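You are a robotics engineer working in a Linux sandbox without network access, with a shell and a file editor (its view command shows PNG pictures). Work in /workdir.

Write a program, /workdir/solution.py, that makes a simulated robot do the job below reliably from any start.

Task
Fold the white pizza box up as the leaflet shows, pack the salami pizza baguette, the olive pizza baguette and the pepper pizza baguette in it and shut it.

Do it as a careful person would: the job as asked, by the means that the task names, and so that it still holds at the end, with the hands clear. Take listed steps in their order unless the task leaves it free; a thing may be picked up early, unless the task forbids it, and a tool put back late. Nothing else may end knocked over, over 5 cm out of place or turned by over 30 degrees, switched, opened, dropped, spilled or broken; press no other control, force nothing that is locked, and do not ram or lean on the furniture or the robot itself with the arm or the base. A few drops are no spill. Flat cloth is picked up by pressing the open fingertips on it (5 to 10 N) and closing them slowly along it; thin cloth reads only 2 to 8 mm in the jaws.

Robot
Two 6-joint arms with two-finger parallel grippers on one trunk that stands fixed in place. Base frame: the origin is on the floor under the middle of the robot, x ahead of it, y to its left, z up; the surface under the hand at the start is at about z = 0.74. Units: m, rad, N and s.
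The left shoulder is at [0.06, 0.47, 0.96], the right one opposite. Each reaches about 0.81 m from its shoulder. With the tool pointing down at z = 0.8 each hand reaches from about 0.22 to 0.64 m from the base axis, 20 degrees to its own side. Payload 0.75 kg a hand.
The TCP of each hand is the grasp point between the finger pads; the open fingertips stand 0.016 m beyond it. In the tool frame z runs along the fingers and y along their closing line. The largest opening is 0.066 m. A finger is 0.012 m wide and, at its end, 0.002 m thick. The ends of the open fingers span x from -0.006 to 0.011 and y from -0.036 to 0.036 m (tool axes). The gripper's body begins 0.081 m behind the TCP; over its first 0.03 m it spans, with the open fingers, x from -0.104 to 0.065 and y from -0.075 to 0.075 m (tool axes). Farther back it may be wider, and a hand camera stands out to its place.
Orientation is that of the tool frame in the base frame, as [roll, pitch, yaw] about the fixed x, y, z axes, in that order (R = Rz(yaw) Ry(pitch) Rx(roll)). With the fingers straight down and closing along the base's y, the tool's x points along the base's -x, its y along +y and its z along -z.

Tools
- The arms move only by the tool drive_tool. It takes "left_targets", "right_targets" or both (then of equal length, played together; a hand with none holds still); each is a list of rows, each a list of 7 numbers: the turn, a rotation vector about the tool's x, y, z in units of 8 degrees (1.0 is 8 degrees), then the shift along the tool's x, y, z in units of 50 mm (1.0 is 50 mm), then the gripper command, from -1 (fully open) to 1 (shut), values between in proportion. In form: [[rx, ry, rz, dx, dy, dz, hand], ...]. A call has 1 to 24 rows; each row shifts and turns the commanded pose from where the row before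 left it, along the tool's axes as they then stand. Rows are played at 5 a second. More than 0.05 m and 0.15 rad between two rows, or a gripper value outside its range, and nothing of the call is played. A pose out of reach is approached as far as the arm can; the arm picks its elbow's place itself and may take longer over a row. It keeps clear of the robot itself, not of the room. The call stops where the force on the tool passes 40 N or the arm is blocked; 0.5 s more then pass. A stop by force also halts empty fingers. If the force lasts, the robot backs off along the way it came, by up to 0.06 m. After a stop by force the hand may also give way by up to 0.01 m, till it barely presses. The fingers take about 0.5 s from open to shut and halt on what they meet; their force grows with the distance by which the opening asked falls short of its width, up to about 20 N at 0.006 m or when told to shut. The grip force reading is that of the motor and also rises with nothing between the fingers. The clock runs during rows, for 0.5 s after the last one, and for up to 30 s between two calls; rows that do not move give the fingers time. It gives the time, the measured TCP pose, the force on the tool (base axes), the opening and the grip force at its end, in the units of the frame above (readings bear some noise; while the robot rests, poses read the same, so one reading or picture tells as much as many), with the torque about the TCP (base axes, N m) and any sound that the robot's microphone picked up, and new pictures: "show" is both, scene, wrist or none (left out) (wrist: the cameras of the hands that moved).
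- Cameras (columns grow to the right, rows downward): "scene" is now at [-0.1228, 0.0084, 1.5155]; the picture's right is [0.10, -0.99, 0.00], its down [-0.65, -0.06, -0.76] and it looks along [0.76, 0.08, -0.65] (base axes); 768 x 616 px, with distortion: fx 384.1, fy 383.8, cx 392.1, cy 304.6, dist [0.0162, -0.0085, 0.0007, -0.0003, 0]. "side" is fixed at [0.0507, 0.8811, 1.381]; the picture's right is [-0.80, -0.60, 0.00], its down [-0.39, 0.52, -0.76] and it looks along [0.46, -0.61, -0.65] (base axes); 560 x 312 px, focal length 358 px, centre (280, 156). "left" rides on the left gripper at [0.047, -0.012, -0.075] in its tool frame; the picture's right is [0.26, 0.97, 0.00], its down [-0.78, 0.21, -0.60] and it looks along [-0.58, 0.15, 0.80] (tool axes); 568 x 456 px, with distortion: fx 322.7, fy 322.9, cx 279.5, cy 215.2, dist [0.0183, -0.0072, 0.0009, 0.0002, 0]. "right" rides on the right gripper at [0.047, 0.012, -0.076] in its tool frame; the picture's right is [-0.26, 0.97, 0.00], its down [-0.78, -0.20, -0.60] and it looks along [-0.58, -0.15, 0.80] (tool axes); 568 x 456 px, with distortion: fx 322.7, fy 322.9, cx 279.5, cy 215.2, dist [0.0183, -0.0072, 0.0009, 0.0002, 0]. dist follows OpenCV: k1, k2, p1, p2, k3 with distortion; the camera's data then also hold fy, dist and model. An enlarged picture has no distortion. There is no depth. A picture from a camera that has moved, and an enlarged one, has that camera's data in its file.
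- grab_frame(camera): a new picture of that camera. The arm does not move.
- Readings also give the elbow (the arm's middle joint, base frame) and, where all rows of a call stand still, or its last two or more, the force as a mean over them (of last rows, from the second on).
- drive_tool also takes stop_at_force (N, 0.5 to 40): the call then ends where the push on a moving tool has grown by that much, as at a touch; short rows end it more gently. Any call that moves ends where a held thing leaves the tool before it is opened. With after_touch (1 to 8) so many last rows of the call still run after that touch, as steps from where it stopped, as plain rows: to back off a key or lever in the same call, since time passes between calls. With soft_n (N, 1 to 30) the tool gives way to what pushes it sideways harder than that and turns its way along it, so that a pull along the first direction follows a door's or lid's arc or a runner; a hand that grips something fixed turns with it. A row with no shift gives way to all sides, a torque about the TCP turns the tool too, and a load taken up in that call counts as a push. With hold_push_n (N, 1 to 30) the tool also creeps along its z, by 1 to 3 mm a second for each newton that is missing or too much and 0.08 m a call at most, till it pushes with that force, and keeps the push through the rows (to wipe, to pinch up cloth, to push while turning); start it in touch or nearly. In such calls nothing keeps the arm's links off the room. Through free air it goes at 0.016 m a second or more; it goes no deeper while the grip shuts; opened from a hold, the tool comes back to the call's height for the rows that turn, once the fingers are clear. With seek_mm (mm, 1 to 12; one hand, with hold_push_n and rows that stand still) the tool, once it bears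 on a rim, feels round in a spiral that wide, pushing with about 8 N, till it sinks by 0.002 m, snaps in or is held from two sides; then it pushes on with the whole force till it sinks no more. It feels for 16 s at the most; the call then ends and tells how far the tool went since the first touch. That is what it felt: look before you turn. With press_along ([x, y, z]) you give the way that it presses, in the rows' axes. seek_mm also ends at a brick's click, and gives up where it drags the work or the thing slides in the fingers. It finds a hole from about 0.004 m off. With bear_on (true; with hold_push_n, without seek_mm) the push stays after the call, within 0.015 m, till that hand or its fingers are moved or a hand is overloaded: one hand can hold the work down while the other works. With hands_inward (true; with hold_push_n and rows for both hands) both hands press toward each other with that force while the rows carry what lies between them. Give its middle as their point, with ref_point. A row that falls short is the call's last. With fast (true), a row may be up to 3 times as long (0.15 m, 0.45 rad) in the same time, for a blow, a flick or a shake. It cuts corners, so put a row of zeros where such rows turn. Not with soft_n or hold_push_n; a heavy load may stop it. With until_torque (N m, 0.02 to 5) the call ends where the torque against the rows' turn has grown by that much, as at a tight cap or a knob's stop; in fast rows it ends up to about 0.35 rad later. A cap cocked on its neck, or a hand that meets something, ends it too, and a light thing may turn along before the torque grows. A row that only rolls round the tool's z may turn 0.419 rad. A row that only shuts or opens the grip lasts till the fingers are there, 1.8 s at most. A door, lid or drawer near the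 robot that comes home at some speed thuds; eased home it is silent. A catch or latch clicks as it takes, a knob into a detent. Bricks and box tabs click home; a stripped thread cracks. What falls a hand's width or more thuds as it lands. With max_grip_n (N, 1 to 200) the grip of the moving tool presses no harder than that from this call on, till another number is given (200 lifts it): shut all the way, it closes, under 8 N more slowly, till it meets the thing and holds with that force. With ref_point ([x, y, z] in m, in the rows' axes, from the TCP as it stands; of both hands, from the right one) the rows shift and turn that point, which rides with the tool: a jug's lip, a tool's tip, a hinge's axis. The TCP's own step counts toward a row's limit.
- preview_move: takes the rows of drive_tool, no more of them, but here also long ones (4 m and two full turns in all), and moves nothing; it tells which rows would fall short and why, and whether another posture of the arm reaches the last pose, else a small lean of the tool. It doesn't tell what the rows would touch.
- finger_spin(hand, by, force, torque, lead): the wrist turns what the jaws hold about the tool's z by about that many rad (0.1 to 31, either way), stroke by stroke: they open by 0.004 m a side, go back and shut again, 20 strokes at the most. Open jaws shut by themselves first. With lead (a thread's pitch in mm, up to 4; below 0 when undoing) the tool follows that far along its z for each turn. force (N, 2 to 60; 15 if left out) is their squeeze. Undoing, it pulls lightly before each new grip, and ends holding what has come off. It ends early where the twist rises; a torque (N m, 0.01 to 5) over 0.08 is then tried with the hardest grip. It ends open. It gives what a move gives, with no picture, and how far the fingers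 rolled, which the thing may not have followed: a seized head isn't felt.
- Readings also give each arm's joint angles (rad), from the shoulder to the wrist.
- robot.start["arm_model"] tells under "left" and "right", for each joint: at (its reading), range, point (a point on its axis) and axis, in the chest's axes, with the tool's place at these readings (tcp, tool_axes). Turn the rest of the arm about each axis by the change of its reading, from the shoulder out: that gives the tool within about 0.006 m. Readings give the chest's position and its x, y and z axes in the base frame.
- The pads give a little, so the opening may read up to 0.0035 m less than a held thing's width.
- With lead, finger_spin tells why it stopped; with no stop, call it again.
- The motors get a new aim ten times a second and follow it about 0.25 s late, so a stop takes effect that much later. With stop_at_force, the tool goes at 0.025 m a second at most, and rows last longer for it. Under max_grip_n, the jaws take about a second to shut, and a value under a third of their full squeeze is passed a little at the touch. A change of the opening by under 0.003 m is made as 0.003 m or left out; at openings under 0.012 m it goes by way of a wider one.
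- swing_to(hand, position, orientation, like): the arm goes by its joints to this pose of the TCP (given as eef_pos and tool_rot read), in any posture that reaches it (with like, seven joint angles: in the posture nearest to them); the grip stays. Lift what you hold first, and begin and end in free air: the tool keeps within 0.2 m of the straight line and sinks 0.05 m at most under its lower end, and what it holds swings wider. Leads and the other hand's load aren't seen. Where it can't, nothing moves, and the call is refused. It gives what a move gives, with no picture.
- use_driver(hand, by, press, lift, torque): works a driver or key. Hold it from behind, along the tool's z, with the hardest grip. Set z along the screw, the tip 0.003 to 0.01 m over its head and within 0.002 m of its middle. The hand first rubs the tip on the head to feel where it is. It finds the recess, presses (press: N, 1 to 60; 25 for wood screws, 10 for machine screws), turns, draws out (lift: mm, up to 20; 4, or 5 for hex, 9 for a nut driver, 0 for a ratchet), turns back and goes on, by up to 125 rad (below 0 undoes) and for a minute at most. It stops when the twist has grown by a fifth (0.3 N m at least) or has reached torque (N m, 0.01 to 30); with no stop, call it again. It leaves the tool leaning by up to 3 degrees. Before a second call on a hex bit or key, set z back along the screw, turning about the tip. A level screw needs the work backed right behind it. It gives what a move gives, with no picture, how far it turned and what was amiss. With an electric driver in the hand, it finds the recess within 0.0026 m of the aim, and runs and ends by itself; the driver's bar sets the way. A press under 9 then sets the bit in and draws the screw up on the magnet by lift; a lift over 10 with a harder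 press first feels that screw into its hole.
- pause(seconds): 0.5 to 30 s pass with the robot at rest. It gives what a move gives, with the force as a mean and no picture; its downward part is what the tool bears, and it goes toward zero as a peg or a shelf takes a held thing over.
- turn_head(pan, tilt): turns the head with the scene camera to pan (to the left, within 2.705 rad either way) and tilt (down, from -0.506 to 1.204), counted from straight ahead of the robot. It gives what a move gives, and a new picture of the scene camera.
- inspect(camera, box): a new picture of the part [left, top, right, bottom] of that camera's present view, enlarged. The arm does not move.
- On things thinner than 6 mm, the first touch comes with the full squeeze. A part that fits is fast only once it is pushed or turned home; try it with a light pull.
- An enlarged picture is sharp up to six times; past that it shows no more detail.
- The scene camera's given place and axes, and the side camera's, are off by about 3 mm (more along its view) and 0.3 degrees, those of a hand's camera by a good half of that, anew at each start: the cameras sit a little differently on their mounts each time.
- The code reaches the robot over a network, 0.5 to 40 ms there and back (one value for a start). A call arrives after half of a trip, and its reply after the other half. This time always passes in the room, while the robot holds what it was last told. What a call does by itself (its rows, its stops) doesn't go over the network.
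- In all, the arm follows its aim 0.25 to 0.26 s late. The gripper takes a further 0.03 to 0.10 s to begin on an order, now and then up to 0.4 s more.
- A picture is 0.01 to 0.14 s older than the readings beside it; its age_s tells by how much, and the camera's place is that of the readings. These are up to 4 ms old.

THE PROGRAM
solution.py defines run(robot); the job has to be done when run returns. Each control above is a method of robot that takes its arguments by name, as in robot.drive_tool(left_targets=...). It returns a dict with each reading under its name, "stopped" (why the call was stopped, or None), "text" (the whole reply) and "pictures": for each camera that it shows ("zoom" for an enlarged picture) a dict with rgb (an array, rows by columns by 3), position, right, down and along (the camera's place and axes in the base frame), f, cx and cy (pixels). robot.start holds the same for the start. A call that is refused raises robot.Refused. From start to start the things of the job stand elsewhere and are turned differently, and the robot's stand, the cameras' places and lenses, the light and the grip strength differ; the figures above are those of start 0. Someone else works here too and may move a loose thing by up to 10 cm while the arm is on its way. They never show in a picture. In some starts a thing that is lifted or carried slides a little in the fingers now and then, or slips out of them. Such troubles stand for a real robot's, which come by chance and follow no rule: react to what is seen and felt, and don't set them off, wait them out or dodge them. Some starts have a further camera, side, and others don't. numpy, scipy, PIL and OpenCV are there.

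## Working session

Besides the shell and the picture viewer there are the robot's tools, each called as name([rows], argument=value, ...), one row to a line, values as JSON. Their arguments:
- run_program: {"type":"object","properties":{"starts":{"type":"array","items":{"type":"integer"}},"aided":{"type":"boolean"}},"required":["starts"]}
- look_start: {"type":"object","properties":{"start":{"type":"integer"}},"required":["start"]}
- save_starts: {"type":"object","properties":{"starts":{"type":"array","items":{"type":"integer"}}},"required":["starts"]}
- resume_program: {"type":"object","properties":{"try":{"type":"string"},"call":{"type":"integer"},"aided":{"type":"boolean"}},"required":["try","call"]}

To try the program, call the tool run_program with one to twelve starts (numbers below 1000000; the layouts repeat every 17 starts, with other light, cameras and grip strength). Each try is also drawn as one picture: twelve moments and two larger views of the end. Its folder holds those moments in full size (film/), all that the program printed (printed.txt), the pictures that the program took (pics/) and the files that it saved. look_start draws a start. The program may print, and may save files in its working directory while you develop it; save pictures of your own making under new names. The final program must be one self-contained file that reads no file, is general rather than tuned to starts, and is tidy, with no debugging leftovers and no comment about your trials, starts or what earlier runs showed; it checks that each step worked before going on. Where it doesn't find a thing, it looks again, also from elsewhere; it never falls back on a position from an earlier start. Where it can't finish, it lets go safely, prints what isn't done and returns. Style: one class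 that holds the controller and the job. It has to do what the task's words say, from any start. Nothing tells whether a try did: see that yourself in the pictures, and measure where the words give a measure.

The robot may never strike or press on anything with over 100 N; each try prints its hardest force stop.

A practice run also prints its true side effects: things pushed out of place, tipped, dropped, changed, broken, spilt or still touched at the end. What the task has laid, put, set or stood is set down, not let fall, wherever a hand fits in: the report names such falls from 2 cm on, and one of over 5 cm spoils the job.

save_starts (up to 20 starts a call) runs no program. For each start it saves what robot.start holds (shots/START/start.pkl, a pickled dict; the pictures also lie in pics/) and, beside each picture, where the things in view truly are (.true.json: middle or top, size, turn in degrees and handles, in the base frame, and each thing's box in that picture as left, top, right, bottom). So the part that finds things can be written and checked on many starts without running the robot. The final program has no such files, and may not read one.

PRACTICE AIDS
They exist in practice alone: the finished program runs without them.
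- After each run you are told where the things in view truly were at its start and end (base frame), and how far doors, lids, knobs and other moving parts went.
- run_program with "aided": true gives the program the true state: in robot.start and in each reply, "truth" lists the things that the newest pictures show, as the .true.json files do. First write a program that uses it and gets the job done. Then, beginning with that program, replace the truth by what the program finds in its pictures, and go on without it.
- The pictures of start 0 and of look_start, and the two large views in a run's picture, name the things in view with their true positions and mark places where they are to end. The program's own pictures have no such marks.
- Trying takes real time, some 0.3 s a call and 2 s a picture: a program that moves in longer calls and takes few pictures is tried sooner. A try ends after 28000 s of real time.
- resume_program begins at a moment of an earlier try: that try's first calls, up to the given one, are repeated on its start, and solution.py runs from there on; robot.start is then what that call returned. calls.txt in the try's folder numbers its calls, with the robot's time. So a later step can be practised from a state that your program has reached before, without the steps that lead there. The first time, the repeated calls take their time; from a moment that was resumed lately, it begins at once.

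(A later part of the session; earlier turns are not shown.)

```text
truly, at the start (base frame, m): white pizza box middle [0.505, 0.224, 0.741], turned -8.0 degrees; salami pizza baguette middle [0.416, -0.106, 0.754], turned -87.0 degrees; white pizza box inside top [0.505, 0.226, 0.743], turned -8.0 degrees; olive pizza baguette middle [0.496, -0.108, 0.754], turned -89.0 degrees; pepper pizza baguette middle [0.576, -0.109, 0.754], turned -91.0 degrees; white pizza box left front ear middle [0.356, 0.112, 0.741], turned to -0.0 degrees (shut 90.0, open 0.0); white pizza box left side middle [0.375, 0.243, 0.741], turned to 0.0 degrees (shut 90.0, open 0.0); baking tray middle [0.496, -0.108, 0.746], turned -89.0 degrees; white pizza box front wall middle [0.485, 0.094, 0.741], turned to -0.0 degrees (shut 90.0, open 0.0); white pizza box wall top middle [0.481, 0.066, 0.741], turned to -0.0 degrees (shut 90.0, open 0.0); white pizza box inner wall middle [0.477, 0.039, 0.741], turned to 0.0 degrees (shut 90.0, open 0.0); white pizza box left back ear middle [0.394, 0.372, 0.741], turned to 0.0 degrees (shut 90.0, open 0.0); white pizza box back wall middle [0.524, 0.354, 0.741], turned to -0.0 degrees (shut 90.0, open 0.0); blue t-shirt middle [0.49, -0.395, 0.779], its own corners (two of the hem, then the upper outer ends) [[0.409, -0.39, 0.746], [0.485, -0.372, 0.745], [0.507, -0.493, 0.745], [0.429, -0.322, 0.747]], the middle of its top edge [0.582, -0.448, 0.746], 17% lying open; white pizza box right front ear middle [0.615, 0.074, 0.741], turned to -0.0 degrees (shut 90.0, open 0.0); white tub middle [0.481, -0.405, 0.777], turned -90.0 degrees
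truly, at the end (base frame, m): white pizza box middle [0.416, 0.176, 0.741], turned 0.0 degrees; salami pizza baguette middle [0.478, 0.173, 0.753], turned -96.0 degrees; white pizza box inside top [0.416, 0.178, 0.743], turned 0.0 degrees; olive pizza baguette middle [0.352, 0.172, 0.753], turned -85.0 degrees; pepper pizza baguette middle [0.413, 0.173, 0.753], turned -89.0 degrees; blue t-shirt middle [0.49, -0.395, 0.779], its own corners (two of the hem, then the upper outer ends) [[0.409, -0.39, 0.746], [0.485, -0.372, 0.745], [0.507, -0.493, 0.745], [0.429, -0.322, 0.747]], the middle of its top edge [0.582, -0.448, 0.746], 17% lying open; white tub middle [0.481, -0.405, 0.777], turned -90.0 degrees; green shorts middle [0.476, 0.868, 0.777], its own corners (two of the hem, then the upper outer ends) [[0.424, 0.876, 0.745], [0.429, 0.759, 0.745], [0.538, 0.745, 0.747], [0.564, 0.894, 0.747]], the middle of its top edge [0.493, 0.79, 0.745], 18% lying open; red tub middle [0.476, 0.858, 0.777], turned -90.0 degrees; white pizza box left back ear middle [0.338, 0.28, 0.766], turned to 89.9 degrees (shut 90.0, open 0.0); white pizza box back wall middle [0.417, 0.283, 0.766], turned to 89.6 degrees (shut 90.0, open 0.0)
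truly, parts that move: white pizza box left front ear turns from 90 (shut) to 0 (open) degrees: -0 at the start, -12.8 to 150.5 on the way, 89.6 at the end; white pizza box left side turns from 90 (shut) to 0 (open) degrees: 0 at the start, 0 to 142 on the way, 89.4 at the end; white pizza box front wall turns from 90 (shut) to 0 (open) degrees: -0 at the start, -0.4 to 90.7 on the way, 89.4 at the end; white pizza box wall top turns from 90 (shut) to 0 (open) degrees: -0 at the start, -0.2 to 97.2 on the way, 89.8 at the end; white pizza box inner wall turns from 90 (shut) to 0 (open) degrees: 0 at the start, 0 to 109.7 on the way, 89.4 at the end; white pizza box left back ear turns from 90 (shut) to 0 (open) degrees: 0 at the start, -13.1 to 150.8 on the way, 89.9 at the end; white pizza box back wall turns from 90 (shut) to 0 (open) degrees: -0 at the start, -0.3 to 90.5 on the way, 89.6 at the end; white pizza box right front ear turns from 90 (shut) to 0 (open) degrees: -0 at the start, -16.8 to 129.5 on the way, 89.6 at the end
The box is folded, packed and shut.

start 90: the program ran to its end; ended at 1603 s after 652 calls; force stops 0; side effects: none; picture: runs/078_start90/film.png
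truly, at the start (base frame, m): white pizza box middle [0.474, 0.236, 0.741], turned -10.0 degrees; salami pizza baguette middle [0.466, -0.117, 0.754], turned -88.0 degrees; white pizza box inside top [0.475, 0.238, 0.743], turned -10.0 degrees; olive pizza baguette middle [0.546, -0.12, 0.754], turned -90.0 degrees; pepper pizza baguette middle [0.626, -0.123, 0.754], turned -92.0 degrees; white pizza box left side middle [0.345, 0.259, 0.741], turned to 0.0 degrees (shut 90.0, open 0.0); white pizza box left front ear middle [0.322, 0.128, 0.741], turned to -0.0 degrees (shut 90.0, open 0.0); white pizza box front wall middle [0.452, 0.107, 0.741], turned to -0.0 degrees (shut 90.0, open 0.0); white pizza box wall top middle [0.447, 0.079, 0.741], turned to -0.0 degrees (shut 90.0, open 0.0); white pizza box inner wall middle [0.442, 0.052, 0.741], turned to 0.0 degrees (shut 90.0, open 0.0); white pizza box left back ear middle [0.368, 0.387, 0.741], turned to 0.0 degrees (shut 90.0, open 0.0); white pizza box back wall middle [0.497, 0.365, 0.741], turned to -0.0 degrees (shut 90.0, open 0.0); white pizza box right side middle [0.604, 0.213, 0.741], turned to 0.0 degrees (shut 90.0, open 0.0); baking tray middle [0.546, -0.12, 0.746], turned -90.0 degrees; white pizza box right front ear middle [0.58, 0.083, 0.741], turned to -0.0 degrees (shut 90.0, open 0.0); white pizza box right back ear middle [0.626, 0.342, 0.741], turned to 0.0 degrees (shut 90.0, open 0.0)
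truly, at the end (base frame, m): white pizza box middle [0.379, 0.225, 0.741], turned 3.0 degrees; salami pizza baguette middle [0.438, 0.224, 0.753], turned -93.0 degrees; white pizza box inside top [0.379, 0.227, 0.743], turned 3.0 degrees; olive pizza baguette middle [0.315, 0.214, 0.753], turned -80.0 degrees; pepper pizza baguette middle [0.378, 0.22, 0.753], turned -87.0 degrees; white pizza box lid flap middle [0.364, 0.482, 0.942], turned to 84.7 degrees (shut 90.0, open 0.0); white pizza box lid middle [0.366, 0.435, 0.848], turned to 21.6 degrees (shut 90.0, open 0.0); white pizza box left lid wing middle [0.265, 0.416, 0.862], turned to 87.2 degrees (shut 90.0, open 0.0); white pizza box right lid wing middle [0.471, 0.428, 0.862], turned to 85.7 degrees (shut 90.0, open 0.0); blue t-shirt middle [0.49, -0.395, 0.779], its own corners (two of the hem, then the upper outer ends) [[0.409, -0.39, 0.746], [0.485, -0.372, 0.745], [0.506, -0.493, 0.745], [0.429, -0.322, 0.747]], the middle of its top edge [0.582, -0.448, 0.746], 17% lying open; white tub middle [0.481, -0.405, 0.777], turned -90.0 degrees; white pizza box back wall middle [0.371, 0.353, 0.754], turned to 31.0 degrees (shut 90.0, open 0.0); white pizza box left back ear middle [0.294, 0.324, 0.766], turned to 88.6 degrees (shut 90.0, open 0.0); green shorts middle [0.477, 0.867, 0.777], its own corners (two of the hem, then the upper outer ends) [[0.425, 0.876, 0.745], [0.43, 0.759, 0.745], [0.538, 0.744, 0.747], [0.565, 0.894, 0.747]], the middle of its top edge [0.493, 0.789, 0.745], 18% lying open; red tub middle [0.476, 0.858, 0.777], turned -90.0 degrees; white pizza box right back ear middle [0.452, 0.334, 0.766], turned to 88.2 degrees (shut 90.0, open 0.0)
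truly, parts that move: white pizza box left side turns from 90 (shut) to 0 (open) degrees: 0 at the start, 0 to 141 on the way, 90.7 at the end; white pizza box left front ear turns from 90 (shut) to 0 (open) degrees: -0 at the start, -10.6 to 148.5 on the way, 89.6 at the end; white pizza box front wall turns from 90 (shut) to 0 (open) degrees: -0 at the start, -0.4 to 90.5 on the way, 89.4 at the end; white pizza box wall top turns from 90 (shut) to 0 (open) degrees: -0 at the start, -0.2 to 97.3 on the way, 90.9 at the end; white pizza box inner wall turns from 90 (shut) to 0 (open) degrees: 0 at the start, 0 to 109.5 on the way, 88.2 at the end; white pizza box left back ear turns from 90 (shut) to 0 (open) degrees: 0 at the start, -10.9 to 150.1 on the way, 88.6 at the end; white pizza box back wall turns from 90 (shut) to 0 (open) degrees: -0 at the start, -0.6 to 75.5 on the way, 31 at the end; white pizza box right side turns from 90 (shut) to 0 (open) degrees: 0 at the start, 0 to 143.9 on the way, 89.3 at the end
Trying to put the tray back: the left arm finds no free way.
Trying to put the tray back: the left arm finds no free way.
Trying to put the tray back: the left arm finds no free way.
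Trying to put the tray back: the left arm finds no free way.
Trying to put the tray back: the left arm finds no free way.
Stopped: could not put the tray back. Not done: put the tray back, shut the lid.

start 91: the program ran to its end; ended at 1566 s after 652 calls; force stops 0; side effects: none; picture: runs/078_start91/film.png
truly, at the start (base frame, m): white pizza box middle [0.462, 0.227, 0.741], turned 19.0 degrees; salami pizza baguette middle [0.414, -0.11, 0.754], turned -88.0 degrees; white pizza box inside top [0.462, 0.228, 0.743], turned 19.0 degrees; olive pizza baguette middle [0.494, -0.113, 0.754], turned -90.0 degrees; pepper pizza baguette middle [0.574, -0.115, 0.754], turned -92.0 degrees; baking tray middle [0.494, -0.113, 0.746], turned -90.0 degrees; white pizza box left side middle [0.338, 0.185, 0.741], turned to 0.0 degrees (shut 90.0, open 0.0); white pizza box left front ear middle [0.38, 0.059, 0.741], turned to 0.0 degrees (shut 90.0, open 0.0); white pizza box left back ear middle [0.296, 0.309, 0.741], turned to 0.0 degrees (shut 90.0, open 0.0); white pizza box inner wall middle [0.521, 0.05, 0.741], turned to 0.0 degrees (shut 90.0, open 0.0); white pizza box front wall middle [0.504, 0.102, 0.741], turned to -0.0 degrees (shut 90.0, open 0.0); white pizza box back wall middle [0.42, 0.351, 0.741], turned to -0.0 degrees (shut 90.0, open 0.0); white pizza box wall top middle [0.513, 0.076, 0.741], turned to -0.0 degrees (shut 90.0, open 0.0); blue t-shirt middle [0.49, -0.395, 0.779], its own corners (two of the hem, then the upper outer ends) [[0.409, -0.39, 0.746], [0.485, -0.372, 0.745], [0.507, -0.493, 0.745], [0.429, -0.322, 0.747]], the middle of its top edge [0.582, -0.448, 0.746], 17% lying open; white pizza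 box right side middle [0.586, 0.268, 0.741], turned to 0.0 degrees (shut 90.0, open 0.0); white tub middle [0.481, -0.405, 0.777], turned -90.0 degrees
truly, at the end (base frame, m): white pizza box middle [0.412, 0.174, 0.741], turned 0.0 degrees; salami pizza baguette middle [0.471, 0.168, 0.753], turned -95.0 degrees; white pizza box inside top [0.412, 0.176, 0.743], turned 0.0 degrees; olive pizza baguette middle [0.349, 0.17, 0.753], turned -83.0 degrees; pepper pizza baguette middle [0.41, 0.178, 0.753], turned -89.0 degrees; blue t-shirt middle [0.49, -0.395, 0.779], its own corners (two of the hem, then the upper outer ends) [[0.409, -0.39, 0.746], [0.485, -0.372, 0.745], [0.507, -0.493, 0.745], [0.429, -0.322, 0.747]], the middle of its top edge [0.582, -0.448, 0.746], 17% lying open; white tub middle [0.481, -0.405, 0.777], turned -90.0 degrees; green shorts middle [0.476, 0.868, 0.777], its own corners (two of the hem, then the upper outer ends) [[0.424, 0.876, 0.745], [0.429, 0.759, 0.745], [0.538, 0.745, 0.747], [0.564, 0.894, 0.747]], the middle of its top edge [0.493, 0.79, 0.745], 18% lying open; red tub middle [0.476, 0.858, 0.777], turned -90.0 degrees; white pizza box left back ear middle [0.333, 0.277, 0.766], turned to 90.8 degrees (shut 90.0, open 0.0)
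truly, parts that move: white pizza box left side turns from 90 (shut) to 0 (open) degrees: 0 at the start, 0 to 141.3 on the way, 89.4 at the end; white pizza box left front ear turns from 90 (shut) to 0 (open) degrees: 0 at the start, -11.4 to 141.9 on the way, 89.6 at the end; white pizza box left back ear turns from 90 (shut) to 0 (open) degrees: 0 at the start, -11.7 to 149.9 on the way, 90.8 at the end; white pizza box inner wall turns from 90 (shut) to 0 (open) degrees: 0 at the start, -0.1 to 109.4 on the way, 90 at the end; white pizza box front wall turns from 90 (shut) to 0 (open) degrees: -0 at the start, -0.7 to 90.7 on the way, 89.4 at the end; white pizza box back wall turns from 90 (shut) to 0 (open) degrees: -0 at the start, -1.1 to 90.2 on the way, 90.2 at the end; white pizza box wall top turns from 90 (shut) to 0 (open) degrees: -0 at the start, -0.1 to 97.2 on the way, 89.2 at the end; white pizza box right side turns from 90 (shut) to 0 (open) degrees: 0 at the start, 0 to 142.6 on the way, 89.4 at the end
The box is folded, packed and shut.

start 92: the program ran to its end; ended at 1608 s after 669 calls; force stops 1, the hardest at 40 N; side effects: none; picture: runs/078_start92/film.png
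truly, at the start (base frame, m): white pizza box middle [0.522, 0.278, 0.741], turned -16.0 degrees; salami pizza baguette middle [0.427, -0.048, 0.754], turned -94.0 degrees; white pizza box inside top [0.522, 0.279, 0.743], turned -16.0 degrees; olive pizza baguette middle [0.507, -0.059, 0.754], turned -96.0 degrees; pepper pizza baguette middle [0.586, -0.07, 0.754], turned -98.0 degrees; white pizza box left front ear middle [0.36, 0.186, 0.741], turned to -0.0 degrees (shut 90.0, open 0.0); baking tray middle [0.507, -0.059, 0.746], turned -96.0 degrees; white pizza box wall top middle [0.479, 0.125, 0.741], turned to -0.0 degrees (shut 90.0, open 0.0); white pizza box inner wall middle [0.471, 0.098, 0.741], turned to 0.0 degrees (shut 90.0, open 0.0); white pizza box front wall middle [0.486, 0.151, 0.741], turned to -0.0 degrees (shut 90.0, open 0.0); white pizza box left side middle [0.396, 0.313, 0.741], turned to 0.0 degrees (shut 90.0, open 0.0); blue t-shirt middle [0.54, -0.345, 0.779], its own corners (two of the hem, then the upper outer ends) [[0.459, -0.34, 0.746], [0.535, -0.322, 0.745], [0.556, -0.443, 0.745], [0.479, -0.272, 0.747]], the middle of its top edge [0.632, -0.398, 0.746], 17% lying open; white tub middle [0.531, -0.355, 0.777], turned -90.0 degrees; white pizza box right front ear middle [0.612, 0.115, 0.741], turned to -0.0 degrees (shut 90.0, open 0.0); white pizza box left back ear middle [0.431, 0.439, 0.741], turned to 0.0 degrees (shut 90.0, open 0.0)
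truly, at the end (base frame, m): white pizza box middle [0.467, 0.197, 0.741], turned 0.0 degrees; salami pizza baguette middle [0.53, 0.189, 0.753], turned -94.0 degrees; white pizza box inside top [0.467, 0.199, 0.743], turned 0.0 degrees; olive pizza baguette middle [0.403, 0.193, 0.753], turned -84.0 degrees; pepper pizza baguette middle [0.464, 0.197, 0.753], turned -90.0 degrees; white pizza box left back ear middle [0.388, 0.3, 0.766], turned to 90.1 degrees (shut 90.0, open 0.0); blue t-shirt middle [0.54, -0.345, 0.779], its own corners (two of the hem, then the upper outer ends) [[0.459, -0.34, 0.746], [0.535, -0.322, 0.745], [0.556, -0.443, 0.745], [0.479, -0.272, 0.747]], the middle of its top edge [0.632, -0.398, 0.746], 17% lying open
truly, parts that move: white pizza box left front ear turns from 90 (shut) to 0 (open) degrees: -0 at the start, -11.2 to 149.2 on the way, 89.6 at the end; white pizza box wall top turns from 90 (shut) to 0 (open) degrees: -0 at the start, -0.1 to 97.4 on the way, 83.6 at the end; white pizza box inner wall turns from 90 (shut) to 0 (open) degrees: 0 at the start, 0 to 109.7 on the way, 95.5 at the end; white pizza box front wall turns from 90 (shut) to 0 (open) degrees: -0 at the start, -0.2 to 90.6 on the way, 89.4 at the end; white pizza box left side turns from 90 (shut) to 0 (open) degrees: 0 at the start, 0 to 141.2 on the way, 89.3 at the end; white pizza box right front ear turns from 90 (shut) to 0 (open) degrees: -0 at the start, -14.7 to 146.2 on the way, 89.6 at the end; white pizza box left back ear turns from 90 (shut) to 0 (open) degrees: 0 at the start, -11.5 to 150.4 on the way, 90.1 at the end; white pizza box left lid wing turns from 90 (shut) to 0 (open) degrees: 0 at the start, 0 to 145.5 on the way, 87.8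 at the end
The box is folded, packed and shut.

start 93: the program ran to its end; ended at 1563 s after 646 calls; force stops 0; side effects: none; picture: runs/078_start93/film.png
truly, at the start (base frame, m): white pizza box middle [0.473, 0.233, 0.741], turned 12.0 degrees; salami pizza baguette middle [0.404, -0.127, 0.754], turned -86.0 degrees; white pizza box inside top [0.472, 0.235, 0.743], turned 12.0 degrees; olive pizza baguette middle [0.484, -0.128, 0.754], turned -88.0 degrees; pepper pizza baguette middle [0.564, -0.129, 0.754], turned -90.0 degrees; baking tray middle [0.484, -0.128, 0.746], turned -88.0 degrees; white pizza box left side middle [0.345, 0.206, 0.741], turned to 0.0 degrees (shut 90.0, open 0.0); white pizza box left front ear middle [0.372, 0.076, 0.741], turned to -0.0 degrees (shut 90.0, open 0.0); white pizza box inner wall middle [0.512, 0.051, 0.741], turned to 0.0 degrees (shut 90.0, open 0.0); white pizza box wall top middle [0.506, 0.078, 0.741], turned to -0.0 degrees (shut 90.0, open 0.0); blue t-shirt middle [0.49, -0.395, 0.779], its own corners (two of the hem, then the upper outer ends) [[0.409, -0.39, 0.746], [0.485, -0.372, 0.745], [0.506, -0.493, 0.745], [0.429, -0.322, 0.747]], the middle of its top edge [0.582, -0.448, 0.746], 17% lying open; white pizza box left back ear middle [0.317, 0.334, 0.741], turned to 0.0 degrees (shut 90.0, open 0.0); white pizza box front wall middle [0.5, 0.105, 0.741], turned to -0.0 degrees (shut 90.0, open 0.0); white tub middle [0.481, -0.405, 0.777], turned -90.0 degrees; white pizza box back wall middle [0.445, 0.362, 0.741], turned to -0.0 degrees (shut 90.0, open 0.0); white pizza box right front ear middle [0.629, 0.131, 0.741], turned to -0.0 degrees (shut 90.0, open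 0.0)
truly, at the end (base frame, m): white pizza box middle [0.415, 0.182, 0.741], turned -1.0 degrees; salami pizza baguette middle [0.477, 0.18, 0.753], turned -94.0 degrees; white pizza box inside top [0.415, 0.183, 0.743], turned -1.0 degrees; olive pizza baguette middle [0.349, 0.182, 0.753], turned -86.0 degrees; pepper pizza baguette middle [0.416, 0.184, 0.753], turned -90.0 degrees; blue t-shirt middle [0.49, -0.395, 0.779], its own corners (two of the hem, then the upper outer ends) [[0.409, -0.39, 0.746], [0.485, -0.372, 0.745], [0.506, -0.493, 0.745], [0.429, -0.322, 0.747]], the middle of its top edge [0.582, -0.448, 0.746], 17% lying open; white tub middle [0.481, -0.405, 0.777], turned -90.0 degrees; green shorts middle [0.477, 0.867, 0.777], its own corners (two of the hem, then the upper outer ends) [[0.425, 0.876, 0.745], [0.43, 0.759, 0.745], [0.538, 0.744, 0.747], [0.565, 0.894, 0.747]], the middle of its top edge [0.493, 0.789, 0.745], 18% lying open; red tub middle [0.476, 0.858, 0.777], turned -90.0 degrees; white pizza box left back ear middle [0.337, 0.286, 0.766], turned to 89.9 degrees (shut 90.0, open 0.0)
truly, parts that move: white pizza box left side turns from 90 (shut) to 0 (open) degrees: 0 at the start, 0 to 140.2 on the way, 89.4 at the end; white pizza box left front ear turns from 90 (shut) to 0 (open) degrees: -0 at the start, -9 to 146.7 on the way, 89.6 at the end; white pizza box inner wall turns from 90 (shut) to 0 (open) degrees: 0 at the start, -0.2 to 109.4 on the way, 87.8 at the end; white pizza box wall top turns from 90 (shut) to 0 (open) degrees: -0 at the start, -0.3 to 97.5 on the way, 91.4 at the end; white pizza box left back ear turns from 90 (shut) to 0 (open) degrees: 0 at the start, -9.3 to 150 on the way,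 89.9 at the end; white pizza box front wall turns from 90 (shut) to 0 (open) degrees: -0 at the start, -1.4 to 90.6 on the way, 89.4 at the end; white pizza box back wall turns from 90 (shut) to 0 (open) degrees: -0 at the start, -0.7 to 85 on the way, 85 at the end; white pizza box right front ear turns from 90 (shut) to 0 (open) degrees: -0 at the start, -16.1 to 139 on the way, 89.6 at the end
The box is folded, packed and shut.

start 94: the program ran to its end; ended at 1594 s after 664 calls; force stops 0; side effects: none; picture: runs/078_start94/film.png
truly, at the start (base frame, m): white pizza box middle [0.447, 0.224, 0.741], turned 11.0 degrees; salami pizza baguette middle [0.534, -0.117, 0.754], turned 91.0 degrees; white pizza box inside top [0.446, 0.226, 0.743], turned 11.0 degrees; olive pizza baguette middle [0.454, -0.112, 0.754], turned 89.0 degrees; pepper pizza baguette middle [0.374, -0.108, 0.754], turned 87.0 degrees; white pizza box left side middle [0.318, 0.199, 0.741], turned to 0.0 degrees (shut 90.0, open 0.0); baking tray middle [0.454, -0.112, 0.746], turned 89.0 degrees; white pizza box left back ear middle [0.293, 0.327, 0.741], turned to 0.0 degrees (shut 90.0, open 0.0); white pizza box left front ear middle [0.344, 0.069, 0.741], turned to 0.0 degrees (shut 90.0, open 0.0); white pizza box back wall middle [0.421, 0.353, 0.741], turned to -0.0 degrees (shut 90.0, open 0.0); white pizza box inner wall middle [0.483, 0.042, 0.741], turned to 0.0 degrees (shut 90.0, open 0.0); white pizza box front wall middle [0.472, 0.096, 0.741], turned to -0.0 degrees (shut 90.0, open 0.0); white pizza box wall top middle [0.478, 0.068, 0.741], turned to -0.0 degrees (shut 90.0, open 0.0); white pizza box right side middle [0.575,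 0.25, 0.741], turned to 0.0 degrees (shut 90.0, open 0.0); white pizza box left lid wing middle [0.276, 0.456, 0.741], turned to 0.0 degrees (shut 90.0, open 0.0); white pizza box right back ear middle [0.549, 0.378, 0.741], turned to 0.0 degrees (shut 90.0, open 0.0)
truly, at the end (base frame, m): white pizza box middle [0.422, 0.173, 0.741], turned -1.0 degrees; salami pizza baguette middle [0.484, 0.17, 0.753], turned 89.0 degrees; white pizza box inside top [0.422, 0.175, 0.743], turned -1.0 degrees; olive pizza baguette middle [0.355, 0.173, 0.753], turned 89.0 degrees; pepper pizza baguette middle [0.421, 0.17, 0.753], turned 89.0 degrees; blue t-shirt middle [0.49, -0.395, 0.779], its own corners (two of the hem, then the upper outer ends) [[0.409, -0.39, 0.746], [0.485, -0.372, 0.745], [0.506, -0.493, 0.745], [0.429, -0.322, 0.747]], the middle of its top edge [0.582, -0.448, 0.746], 17% lying open; white tub middle [0.481, -0.405, 0.777], turned -90.0 degrees; green shorts middle [0.477, 0.867, 0.777], its own corners (two of the hem, then the upper outer ends) [[0.425, 0.876, 0.745], [0.43, 0.759, 0.745], [0.538, 0.744, 0.747], [0.565, 0.894, 0.747]], the middle of its top edge [0.493, 0.789, 0.745], 18% lying open; red tub middle [0.476, 0.858, 0.777], turned -90.0 degrees
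truly, parts that move: white pizza box left side turns from 90 (shut) to 0 (open) degrees: 0 at the start, 0 to 141.7 on the way, 89.6 at the end; white pizza box left back ear turns from 90 (shut) to 0 (open) degrees: 0 at the start, -12.5 to 150.3 on the way, 90.6 at the end; white pizza box left front ear turns from 90 (shut) to 0 (open) degrees: 0 at the start, -12.2 to 143.5 on the way, 89.6 at the end; white pizza box back wall turns from 90 (shut) to 0 (open) degrees: -0 at the start, -0.5 to 83.6 on the way, 83.6 at the end; white pizza box inner wall turns from 90 (shut) to 0 (open) degrees: 0 at the start, 0 to 110.5 on the way, 87.9 at the end; white pizza box front wall turns from 90 (shut) to 0 (open) degrees: -0 at the start, -1.1 to 90.6 on the way, 89.4 at the end; white pizza box wall top turns from 90 (shut) to 0 (open) degrees: -0 at the start, -0.1 to 97.3 on the way, 91.3 at the end; white pizza box right side turns from 90 (shut) to 0 (open) degrees: 0 at the start, 0 to 143.7 on the way, 89.8 at the end
The box is folded, packed and shut.

start 95: the program ran to its end; ended at 1589 s after 657 calls; force stops 0; side effects: none; picture: runs/078_start95/film.png
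truly, at the start (base frame, m): white pizza box middle [0.466, 0.331, 0.741], turned -5.0 degrees; salami pizza baguette middle [0.556, -0.006, 0.754], turned 103.0 degrees; white pizza box inside top [0.466, 0.332, 0.743], turned -5.0 degrees; olive pizza baguette middle [0.477, -0.018, 0.754], turned 101.0 degrees; pepper pizza baguette middle [0.398, -0.03, 0.754], turned 99.0 degrees; baking tray middle [0.477, -0.018, 0.746], turned 101.0 degrees; white pizza box left front ear middle [0.325, 0.209, 0.741], turned to -0.0 degrees (shut 90.0, open 0.0); white pizza box front wall middle [0.456, 0.2, 0.741], turned to -0.0 degrees (shut 90.0, open 0.0); white pizza box wall top middle [0.453, 0.172, 0.741], turned to -0.0 degrees (shut 90.0, open 0.0); white pizza box inner wall middle [0.451, 0.145, 0.741], turned to 0.0 degrees (shut 90.0, open 0.0); white pizza box left side middle [0.335, 0.341, 0.741], turned to 0.0 degrees (shut 90.0, open 0.0); blue t-shirt middle [0.49, -0.295, 0.779], its own corners (two of the hem, then the upper outer ends) [[0.409, -0.29, 0.746], [0.485, -0.272, 0.745], [0.506, -0.393, 0.745], [0.429, -0.222, 0.747]], the middle of its top edge [0.582, -0.348, 0.746], 17% lying open; white tub middle [0.481, -0.305, 0.777], turned -90.0 degrees; white pizza box right front ear middle [0.586, 0.188, 0.741], turned to -0.0 degrees (shut 90.0, open 0.0); white pizza box left back ear middle [0.346, 0.471, 0.741], turned to 0.0 degrees (shut 90.0, open 0.0); white pizza box right side middle [0.597, 0.32, 0.741], turned to 0.0 degrees (shut 90.0, open 0.0)
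truly, at the end (base frame, m): white pizza box middle [0.419, 0.234, 0.741], turned 0.0 degrees; salami pizza baguette middle [0.479, 0.231, 0.753], turned 90.0 degrees; white pizza box inside top [0.419, 0.235, 0.743], turned 0.0 degrees; olive pizza baguette middle [0.352, 0.234, 0.753], turned 91.0 degrees; pepper pizza baguette middle [0.414, 0.23, 0.753], turned 90.0 degrees; white pizza box left back ear middle [0.339, 0.337, 0.766], turned to 89.6 degrees (shut 90.0, open 0.0); white pizza box back wall middle [0.419, 0.34, 0.766], turned to 89.5 degrees (shut 90.0, open 0.0)
truly, parts that move: white pizza box left front ear turns from 90 (shut) to 0 (open) degrees: -0 at the start, -8.2 to 153.6 on the way, 89.6 at the end; white pizza box front wall turns from 90 (shut) to 0 (open) degrees: -0 at the start, -0.5 to 90.6 on the way, 89.4 at the end; white pizza box wall top turns from 90 (shut) to 0 (open) degrees: -0 at the start, -0.1 to 97.4 on the way, 90.3 at the end; white pizza box inner wall turns from 90 (shut) to 0 (open) degrees: 0 at the start, 0 to 109.8 on the way, 88.9 at the end; white pizza box left side turns from 90 (shut) to 0 (open) degrees: 0 at the start, 0 to 139.8 on the way, 89.3 at the end; white pizza box right front ear turns from 90 (shut) to 0 (open) degrees: -0 at the start, -14.3 to 144.1 on the way, 89.6 at the end; white pizza box left back ear turns from 90 (shut) to 0 (open) degrees: 0 at the start, -8.5 to 150.8 on the way, 89.6 at the end; white pizza box right side turns from 90 (shut) to 0 (open) degrees: 0 at the start, 0 to 142.7 on the way, 89.3 at the end
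Trying to lock the front wall: the right arm doesn't reach.
The box is folded, packed and shut.

start 96: the program ran to its end; ended at 1580 s after 643 calls; force stops 0; side effects: none; picture: runs/078_start96/film.png
truly, at the start (base frame, m): white pizza box middle [0.463, 0.219, 0.741], turned -2.0 degrees; salami pizza baguette middle [0.573, -0.129, 0.754], turned 90.0 degrees; white pizza box inside top [0.463, 0.221, 0.743], turned -2.0 degrees; olive pizza baguette middle [0.493, -0.123, 0.754], turned 88.0 degrees; pepper pizza baguette middle [0.413, -0.117, 0.754], turned 86.0 degrees; white pizza box back wall middle [0.468, 0.35, 0.741], turned to -0.0 degrees (shut 90.0, open 0.0); white pizza box right back ear middle [0.599, 0.345, 0.741], turned to 0.0 degrees (shut 90.0, open 0.0); white pizza box left back ear middle [0.337, 0.354, 0.741], turned to 0.0 degrees (shut 90.0, open 0.0); white pizza box lid middle [0.472, 0.476, 0.741], turned to 0.0 degrees (shut 90.0, open 0.0); white pizza box right side middle [0.594, 0.214, 0.741], turned to 0.0 degrees (shut 90.0, open 0.0); white pizza box left side middle [0.332, 0.224, 0.741], turned to 0.0 degrees (shut 90.0, open 0.0); white pizza box right lid wing middle [0.594, 0.475, 0.741], turned to 0.0 degrees (shut 90.0, open 0.0); white pizza box left lid wing middle [0.351, 0.484, 0.741], turned to 0.0 degrees (shut 90.0, open 0.0); white pizza box front wall middle [0.459, 0.088, 0.741], turned to -0.0 degrees (shut 90.0, open 0.0); white pizza box left front ear middle [0.328, 0.091, 0.741], turned to -0.0 degrees (shut 90.0, open 0.0); white pizza box right front ear middle [0.589, 0.082, 0.741], turned to -0.0 degrees (shut 90.0, open 0.0)
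truly, at the end (base frame, m): white pizza box middle [0.419, 0.181, 0.741], turned 0.0 degrees; salami pizza baguette middle [0.478, 0.179, 0.753], turned 90.0 degrees; white pizza box inside top [0.419, 0.182, 0.743], turned 0.0 degrees; olive pizza baguette middle [0.352, 0.181, 0.753], turned 90.0 degrees; pepper pizza baguette middle [0.415, 0.181, 0.753], turned 90.0 degrees; blue t-shirt middle [0.49, -0.395, 0.779], its own corners (two of the hem, then the upper outer ends) [[0.409, -0.39, 0.746], [0.485, -0.372, 0.745], [0.506, -0.493, 0.745], [0.429, -0.322, 0.747]], the middle of its top edge [0.582, -0.448, 0.746], 17% lying open; white tub middle [0.481, -0.405, 0.777], turned -90.0 degrees; green shorts middle [0.477, 0.867, 0.777], its own corners (two of the hem, then the upper outer ends) [[0.425, 0.876, 0.745], [0.43, 0.759, 0.745], [0.538, 0.744, 0.747], [0.565, 0.894, 0.747]], the middle of its top edge [0.493, 0.789, 0.745], 18% lying open; red tub middle [0.476, 0.858, 0.777], turned -90.0 degrees; white pizza box left back ear middle [0.34, 0.284, 0.766], turned to 91.2 degrees (shut 90.0, open 0.0); white pizza box back wall middle [0.42, 0.288, 0.766], turned to 89.1 degrees (shut 90.0, open 0.0)
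truly, parts that move: white pizza box back wall turns from 90 (shut) to 0 (open) degrees: -0 at the start, -0.7 to 90.5 on the way, 89.1 at the end; white pizza box right back ear turns from 90 (shut) to 0 (open) degrees: 0 at the start, -14.6 to 150.4 on the way, 89.7 at the end; white pizza box left back ear turns from 90 (shut) to 0 (open) degrees: 0 at the start, -12.4 to 150 on the way, 91.2 at the end; white pizza box lid turns from 90 (shut) to 0 (open) degrees: 0 at the start, -4.2 to 91.8 on the way, 91.8 at the end; white pizza box right side turns from 90 (shut) to 0 (open) degrees: 0 at the start, 0 to 142.7 on the way, 89.3 at the end; white pizza box left side turns from 90 (shut) to 0 (open) degrees: 0 at the start, 0 to 141.6 on the way, 89.3 at the end; white pizza box right lid wing turns from 90 (shut) to 0 (open) degrees: 0 at the start, 0 to 143.8 on the way, 87.8 at the end; white pizza box left lid wing turns from 90 (shut) to 0 (open) degrees: 0 at the start, 0 to 144.7 on the way, 87.8 at the end
The box is folded, packed and shut.

start 100: the program ran to its end; ended at 1683 s after 699 calls; force stops 0; side effects: baking tray was pushed out of place; picture: runs/078_start100/film.png
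truly, at the start (base frame, m): white pizza box middle [0.498, 0.267, 0.741], turned -2.0 degrees; salami pizza baguette middle [0.464, -0.072, 0.754], turned -85.0 degrees; white pizza box inside top [0.499, 0.268, 0.743], turned -2.0 degrees; olive pizza baguette middle [0.544, -0.071, 0.754], turned -87.0 degrees; pepper pizza baguette middle [0.624, -0.07, 0.754], turned -89.0 degrees; white pizza box left side middle [0.367, 0.272, 0.741], turned to 0.0 degrees (shut 90.0, open 0.0); white pizza box left back ear middle [0.373, 0.403, 0.741], turned to 0.0 degrees (shut 90.0, open 0.0); white pizza box left front ear middle [0.362, 0.14, 0.741], turned to -0.0 degrees (shut 90.0, open 0.0); baking tray middle [0.544, -0.071, 0.746], turned -87.0 degrees; white pizza box back wall middle [0.504, 0.398, 0.741], turned to -0.0 degrees (shut 90.0, open 0.0); white pizza box inner wall middle [0.491, 0.08, 0.741], turned to 0.0 degrees (shut 90.0, open 0.0); white pizza box front wall middle [0.493, 0.136, 0.741], turned to -0.0 degrees (shut 90.0, open 0.0); white pizza box wall top middle [0.492, 0.108, 0.741], turned to -0.0 degrees (shut 90.0, open 0.0); white pizza box left lid wing middle [0.387, 0.532, 0.741], turned to 0.0 degrees (shut 90.0, open 0.0); blue t-shirt middle [0.49, -0.345, 0.779], its own corners (two of the hem, then the upper outer ends) [[0.409, -0.34, 0.746], [0.485, -0.322, 0.745], [0.507, -0.443, 0.745], [0.429, -0.272, 0.747]], the middle of its top edge [0.582, -0.398, 0.746], 17% lying open; white tub middle [0.481, -0.355, 0.777], turned -90.0 degrees
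truly, at the end (base frame, m): white pizza box middle [0.381, 0.272, 0.741], turned -1.0 degrees; salami pizza baguette middle [0.44, 0.271, 0.753], turned -97.0 degrees; white pizza box inside top [0.381, 0.273, 0.743], turned -1.0 degrees; olive pizza baguette middle [0.313, 0.27, 0.753], turned -84.0 degrees; pepper pizza baguette middle [0.376, 0.273, 0.753], turned -92.0 degrees; white pizza box lid flap middle [0.387, 0.54, 0.936], turned to 84.7 degrees (shut 90.0, open 0.0); white pizza box left lid wing middle [0.283, 0.476, 0.861], turned to 87.1 degrees (shut 90.0, open 0.0); white pizza box lid middle [0.386, 0.486, 0.845], turned to 13.4 degrees (shut 90.0, open 0.0); white pizza box right lid wing middle [0.489, 0.471, 0.861], turned to 85.5 degrees (shut 90.0, open 0.0); white pizza box left back ear middle [0.304, 0.377, 0.766], turned to 89.8 degrees (shut 90.0, open 0.0); white pizza box back wall middle [0.384, 0.398, 0.756], turned to 34.9 degrees (shut 90.0, open 0.0); white pizza box right back ear middle [0.463, 0.373, 0.766], turned to 89.8 degrees (shut 90.0, open 0.0); blue t-shirt middle [0.49, -0.345, 0.779], its own corners (two of the hem, then the upper outer ends) [[0.409, -0.34, 0.746], [0.485, -0.322, 0.745], [0.507, -0.443, 0.745], [0.429, -0.272, 0.747]], the middle of its top edge [0.582, -0.398, 0.746], 17% lying open; white tub middle [0.481, -0.355, 0.777], turned -90.0 degrees; white pizza box left side middle [0.274, 0.274, 0.766], turned to 89.5 degrees (shut 90.0, open 0.0)
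truly, parts that move: white pizza box left side turns from 90 (shut) to 0 (open) degrees: 0 at the start, 0 to 141.8 on the way, 89.5 at the end; white pizza box left back ear turns from 90 (shut) to 0 (open) degrees: 0 at the start, -12.6 to 150.9 on the way, 89.8 at the end; white pizza box left front ear turns from 90 (shut) to 0 (open) degrees: -0 at the start, -12.3 to 153.9 on the way, 89.6 at the end; white pizza box back wall turns from 90 (shut) to 0 (open) degrees: -0 at the start, -1.2 to 90.5 on the way, 34.9 at the end; white pizza box inner wall turns from 90 (shut) to 0 (open) degrees: 0 at the start, 0 to 109.3 on the way, 93.1 at the end; white pizza box front wall turns from 90 (shut) to 0 (open) degrees: -0 at the start, -0.1 to 90.6 on the way, 89.4 at the end; white pizza box wall top turns from 90 (shut) to 0 (open) degrees: -0 at the start, -0.1 to 97.3 on the way, 86 at the end; white pizza box left lid wing turns from 90 (shut) to 0 (open) degrees: 0 at the start, 0 to 146 on the way, 87.1 at the end
Trying to put the tray back: the left arm doesn't reach.
Trying to put the tray back: the left arm doesn't reach.
Trying to put the tray back: the left arm doesn't reach.
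Trying to put the tray back: the left arm doesn't reach.
Trying to put the tray back: the left arm doesn't reach.
Trying to put the tray back: the left arm doesn't reach.
Stopped: could not put the tray back. Not done: put the tray back, shut the lid.
```

```bash
cd /workdir; for s in 90 100; do sed -n '/== 11/,/== 12/p' runs/078_start$s/log.txt | grep -E "FOOD|drag|arrange|MISS" | cut -c1-230; sed -n '/== 14/,$p' runs/078_start$s/log.txt | cut -c1-170 | head -36; done
```

```text
 471  1301   FOOD salami [ 463. -116.] 92 err [-3.  1.] 0 | pepper [ 623. -122.] 88 err [-3.  1.] 0 | olive [ 543. -118.] 92 err [-3.  2.] 2 | tray [ 544. -119.] 0
 471  1301   arrange
 492  1337    drag_tray [-147.  130.    0.]
 493  1337     FOOD salami [ 463. -117.] 92 err [-3.  0.] 0 | pepper [ 623. -123.] 88 err [-3.  0.] 0 | olive [ 543. -119.] 92 err [-3.  1.] 2 | tray [ 545. -120.] 0
 501  1351     drag right [-147.  130.    0.] 9
 512  1372     FOOD pepper [479.   5.] 88 err [-4.  1.] 1 | salami [319.  13.] 92 err [-3.  1.] 1 | olive [399.   9.] 88 err [-4.  1.] -1
 513  1372   FOOD pepper [479.   5.] 88 err [-4.  1.] 1 | salami [319.  13.] 92 err [-3.  1.] 1 | olive [399.   9.] 88 err [-4.  1.] -1 | tray [401.   9.] 0
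 613  1520  == 14 put the tray back
 613  1520  drag_tray [ 147. -130.   -0.]
 614  1520   FOOD salami [433. 225.] 88 err [-5.  1.] 1 | pepper [375. 221.] 96 err [-3.  1.] 3 | olive [311. 215.] 100 err [-4.  1.] 0 | tray [400.   8.] 0
 616  1529     . r 34 at [  11.9 -219.2   87.2] off [2.2 1.5 5.2] 1.0° w 61.0/60 F [2. 3. 3.] 
 618  1531     . r 5 at [   9.3 -221.4   30.4] off [-0.3 -0.7 -1.6] 0.4° w 61.0/60 F [0. 0. 3.] 
 619  1531     . r 1 at [   8.7 -220.3   29.3] off [-0.9  0.4 -2.7] 0.1° w 61.0/60 F [ 2.  4. -4.] 
 620  1532     . r 1 at [   9.2 -220.    30.8] off [-0.5  0.7 -1.2] 0.1° w 61.0/60 F [-1. -1. -6.] 
 621  1533     . r 4 at [   9.9 -221.7    7.3] off [ 0.2 -1.  -4.7] 0.2° w 61.0/60 F [0. 0. 4.] 
 621  1533   drag right [ 147. -130.   -0.] 9
 621  1533    press_down right 9
 622  1534       . r 1 at [  10.  -221.6    7.2] off [ 0.3 -0.9 -2.8] 0.2° w 60.8/60 F [-5. -5.  8.] 
 623  1536       . r 10 at [  11.3 -219.9    7.2] off [ 1.6  0.8 -2.8] 0.5° w 60.8/60 F [-4. -6. 12.] hold_push_n
 625  1543      . r 29 at [ 147.  -349.9    5.5] off [-1.5  9.5 -4.5] 0.8° w 60.7/60 F [-15.  -7.  11.] hold_push_n
 626  1544      . r 2 at [ 150.2 -354.     5.5] off [-1.4 14.1 -4.5] 1.1° w 60.5/60 F [ 9. 14. 13.] hold_push_n
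 627  1545      . r 1 at [ 151.2 -358.7    5.4] off [-0.3 14.  -4.6] 1.2° w 60.3/60 F [10. 15. 12.] hold_push_n
 629  1547      . r 3 at [ 151.3 -357.9   66.7] off [0.1 0.3 1. ] 0.3° w 61.0/60 F [-1. -1. -5.] 
 631  1558     . r 47 at [-126.  -821.7  308.1] off [-3.9  1.9 -1.6] 0.7° w 61.0/60 F [-5.  2. -4.] 
 632  1558   FOOD salami [433. 225.] 88 err [-5.  1.] 1 | pepper [375. 221.] 96 err [-3.  1.] 3 | tray [ 415. -123.] 2
 632  1558  drag_tray [132.   1.  -0.]
 633  1558   FOOD salami [435. 225.] 88 err [-3.  1.] 1 | pepper [375. 221.] 96 err [-3.  1.] 3 | tray [ 548. -120.] 0
 633  1558  MISS the left arm finds no free way < travel < drag_tray
 633  1558  back_off
 633  1558   find_box
 635  1560    LOOK ok 0.92 (6.5s) box [375. 228.] 3.5 err [-3.6  3.2] 0.5 |NS 91/? FS 89/? NB 93/89 FB 91/88 NF 95/? FF 94/? FW 86/? WT 83/? IW 87/? BW 34/31 LID 19/22 NW
 636  1560    LOOK ok 0.84 (0.3s) box [375. 228.] 3.5 err [-3.7  2.4] 0.5 |NS 91/? FS 88/? NB 90/89 FB 90/88 NF 95/? FF 94/? FW 86/? WT 83/? IW 87/? BW 34/31 LID 19/22 NW
 636  1560  drag_tray [132.   1.  -0.]
 637  1560   FOOD salami [433. 225.] 88 err [-5.  1.] 1 | pepper [375. 221.] 96 err [-3.  1.] 3 | tray [ 549. -119.] 0
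 637  1560  MISS the left arm finds no free way < travel < drag_tray
 637  1560  back_off
 637  1560   find_box
 639  1569    LOOK ok 0.88 (7.1s) box [375. 228.] 3.5 err [-3.7  3.2] 0.5 |NS 91/? FS 89/? NB 93/89 FB 91/88 NF 95/? FF 94/? FW 86/? WT 82/? IW 87/? BW 34/31 LID 19/22 NW
 640  1569    LOOK ok 0.83 (0.3s) box [375. 228.] 3.5 err [-3.7  2.4] 0.5 |NS 92/? FS 88/? NB 90/89 FB 90/88 NF 95/? FF 95/? FW 86/? WT 82/? IW 87/? BW 34/31 LID 19/22 NW
 640  1569  drag_tray [132.   1.  -0.]
 641  1569   FOOD salami [433. 225.] 88 err [-5.  1.] 1 | pepper [375. 221.] 96 err [-3.  1.] 3 | tray [ 548. -120.] 0
 641  1569  MISS the left arm finds no free way < travel < drag_tray
 641  1569  back_off
 422  1200   FOOD salami [461. -71.] 96 err [-3.  1.] 1 | pepper [623. -69.] 92 err [-1.  1.] 1 | olive [541. -71.] 92 err [-3.  0.] -1 | tray [542. -70.] 4
 422  1200   arrange
 438  1230    drag_tray [-110.  100.    0.]
 439  1230     FOOD salami [461. -72.] 96 err [-3.  0.] 1 | pepper [623. -68.] 92 err [-1.  2.] 1 | olive [541. -70.] 92 err [-3.  1.] -1 | tray [543. -69.] 4
 447  1244     drag right [-110.  100.    0.] 9
 456  1263     FOOD salami [353.  25.] 92 err [-3.  2.] -1 | pepper [529.   5.] 84 err [-1.  1.] 0 | olive [449.  15.] 88 err [-2.  2.] 2 | tray [448.  14.] -4
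 457  1263   FOOD salami [353.  24.] 92 err [-3.  1.] -1 | pepper [529.   6.] 84 err [-1.  2.] 0 | olive [449.  14.] 88 err [-2.  1.] 2 | tray [449.  15.] -4
 591  1470  == 14 put the tray back
 591  1470  drag_tray [ 122. -106.   -0.]
 592  1470   FOOD salami [437. 273.] 84 err [-3.  2.] 1 | pepper [373. 275.] 88 err [-3.  2.] 0 | olive [311. 271.] 96 err [-2.  1.] 0 | tray [427.  37.] -6
 594  1478     . l 28 at [  51.4 -236.7   80.6] off [-1.7 -1.1 -1.4] 0.1° w 58.4/60 F [-6.  9.  2.] 
 596  1480     . l 5 at [  51.  -237.1   31.1] off [-2.1 -1.5 -0.9] 0.3° w 58.4/60 F [ 3. -3.  3.] 
 597  1480     . l 1 at [  50.5 -235.6   28.5] off [-2.6  0.1 -3.5] 0.4° w 58.4/60 F [ 6. -9. -4.] 
 598  1481     . l 1 at [  51.2 -235.5   30. ] off [-1.8  0.1 -2. ] 0.4° w 58.4/60 F [ 0. -2. -4.] 
 599  1482     . l 1 at [  53.5 -234.6   31.8] off [ 0.4  1.  -0.2] 0.2° w 58.4/60 F [ 0. -2. -5.] 
 600  1483     . l 4 at [  55.  -237.7   14.5] off [ 2.  -2.1  2.5] 1.0° w 58.4/60 F [ 0. -1.  4.] 
 600  1483   drag left [ 122. -106.   -0.] 9
 600  1483    press_down left 9
 601  1484       . l 1 at [  55.  -236.8   11. ] off [ 1.9 -1.2  1. ] 0.9° w 58.4/60 F [-2.  1.  4.] 
 602  1486       . l 10 at [  57.3 -238.7    9.4] off [ 4.2 -3.1 -0.6] 1.5° w 58.8/60 F [-6.  8. 12.] hold_push_n
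 602  1486      . l 24 at [  57.3 -238.7    9.4] off [ 4.2 -3.1 -0.6] 1.5° w 58.8/60 F [-6.  8. 12.] hold_push_n
 602  1486  MISS the left arm doesn't reach < play < play < follow < shift < drag < drag_tray
 602  1486  back_off
 604  1488     . l 3 at [  57.8 -238.6   10.1] off [0.4 0.1 0.6] 0.2° w 65.7/66 F [ 1. -2. -1.] max_grip_n
 605  1490     . l 6 at [  29.5 -235.5   72. ] off [ 1.7 -0.3 -0.8] 0.2° w 65.7/66 F [  6. -10.  -4.] 
 607  1498     . l 32 at [-77.2 325.9 311.3] off [-0.8 -1.5  1.3] 0.2° w 65.7/66 F [1. 0. 4.] 
 607  1498   find_box
 609  1498    LOOK ok 0.75 (6.8s) box [382. 275.] -1.3 err [1.3 3.3] -0.1 |NS 85/90 FS 94/? NB 89/90 FB 91/90 NF 94/? FF 96/? FW 86/? WT 92/? IW 94/? BW 29/35 LID 20/13 N
 610  1498    LOOK ok 0.85 (0.3s) box [381. 274.] -1.2 err [0.1 1.8] -0.0 |NS 86/90 FS 92/? NB 93/90 FB 89/90 NF 96/? FF 97/? FW 87/? WT 93/? IW 94/? BW 30/35 LID 18/13 N
 610  1498  drag_tray [ 122. -106.   -0.]
 611  1498   FOOD salami [437. 272.] 84 err [-3.  1.] 1 | pepper [373. 274.] 88 err [-3.  1.] 0 | olive [311. 270.] 96 err [-2.  0.] 0 | tray [428.  38.] -6
 613  1513     . l 28 at [  50.9 -234.3   81.6] off [ 0.7  0.4 -0.4] 0.2° w 59.5/60 F [-6. 10.  2.] 
 615  1515     . l 5 at [  50.  -234.7   31.4] off [-0.2 -0.  -0.6] 0.1° w 59.5/60 F [ 1. -4.  3.] 
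 616  1516     . l 4 at [  48.8 -233.6    9.6] off [-1.4  1.1 -2.4] 0.3° w 59.5/60 F [-1.  2.  3.] 
 616  1516   drag left [ 122. -106.   -0.] 9
 616  1516    press_down left 9
 617  1517       . l 1 at [  49.1 -234.3    9.2] off [-1.2  0.4 -0.8] 0.1° w 59.5/60 F [-1.  2.  4.] 
 618  1520       . l 10 at [  50.9 -236.5    9. ] off [ 0.6 -1.8 -1. ] 0.8° w 59.4/60 F [-4.  3. 12.] hold_push_n
 618  1520      . l 24 at [  50.9 -236.5    9. ] off [ 0.6 -1.8 -1. ] 0.8° w 59.4/60 F [-4.  3. 12.] hold_push_n
 618  1520  MISS the left arm doesn't reach < play < play < follow < shift < drag < drag_tray
 618  1520  back_off
 620  1522     . l 3 at [  50.9 -236.1    9.4] off [0.  0.4 0.4] 0.2° w 66.0/66 F [-1.  0.  0.] max_grip_n
 621  1523     . l 6 at [  21.6 -234.7   70.9] off [-0.2 -1.  -1.7] 0.4° w 66.0/66 F [  6. -10.  -4.] 
```

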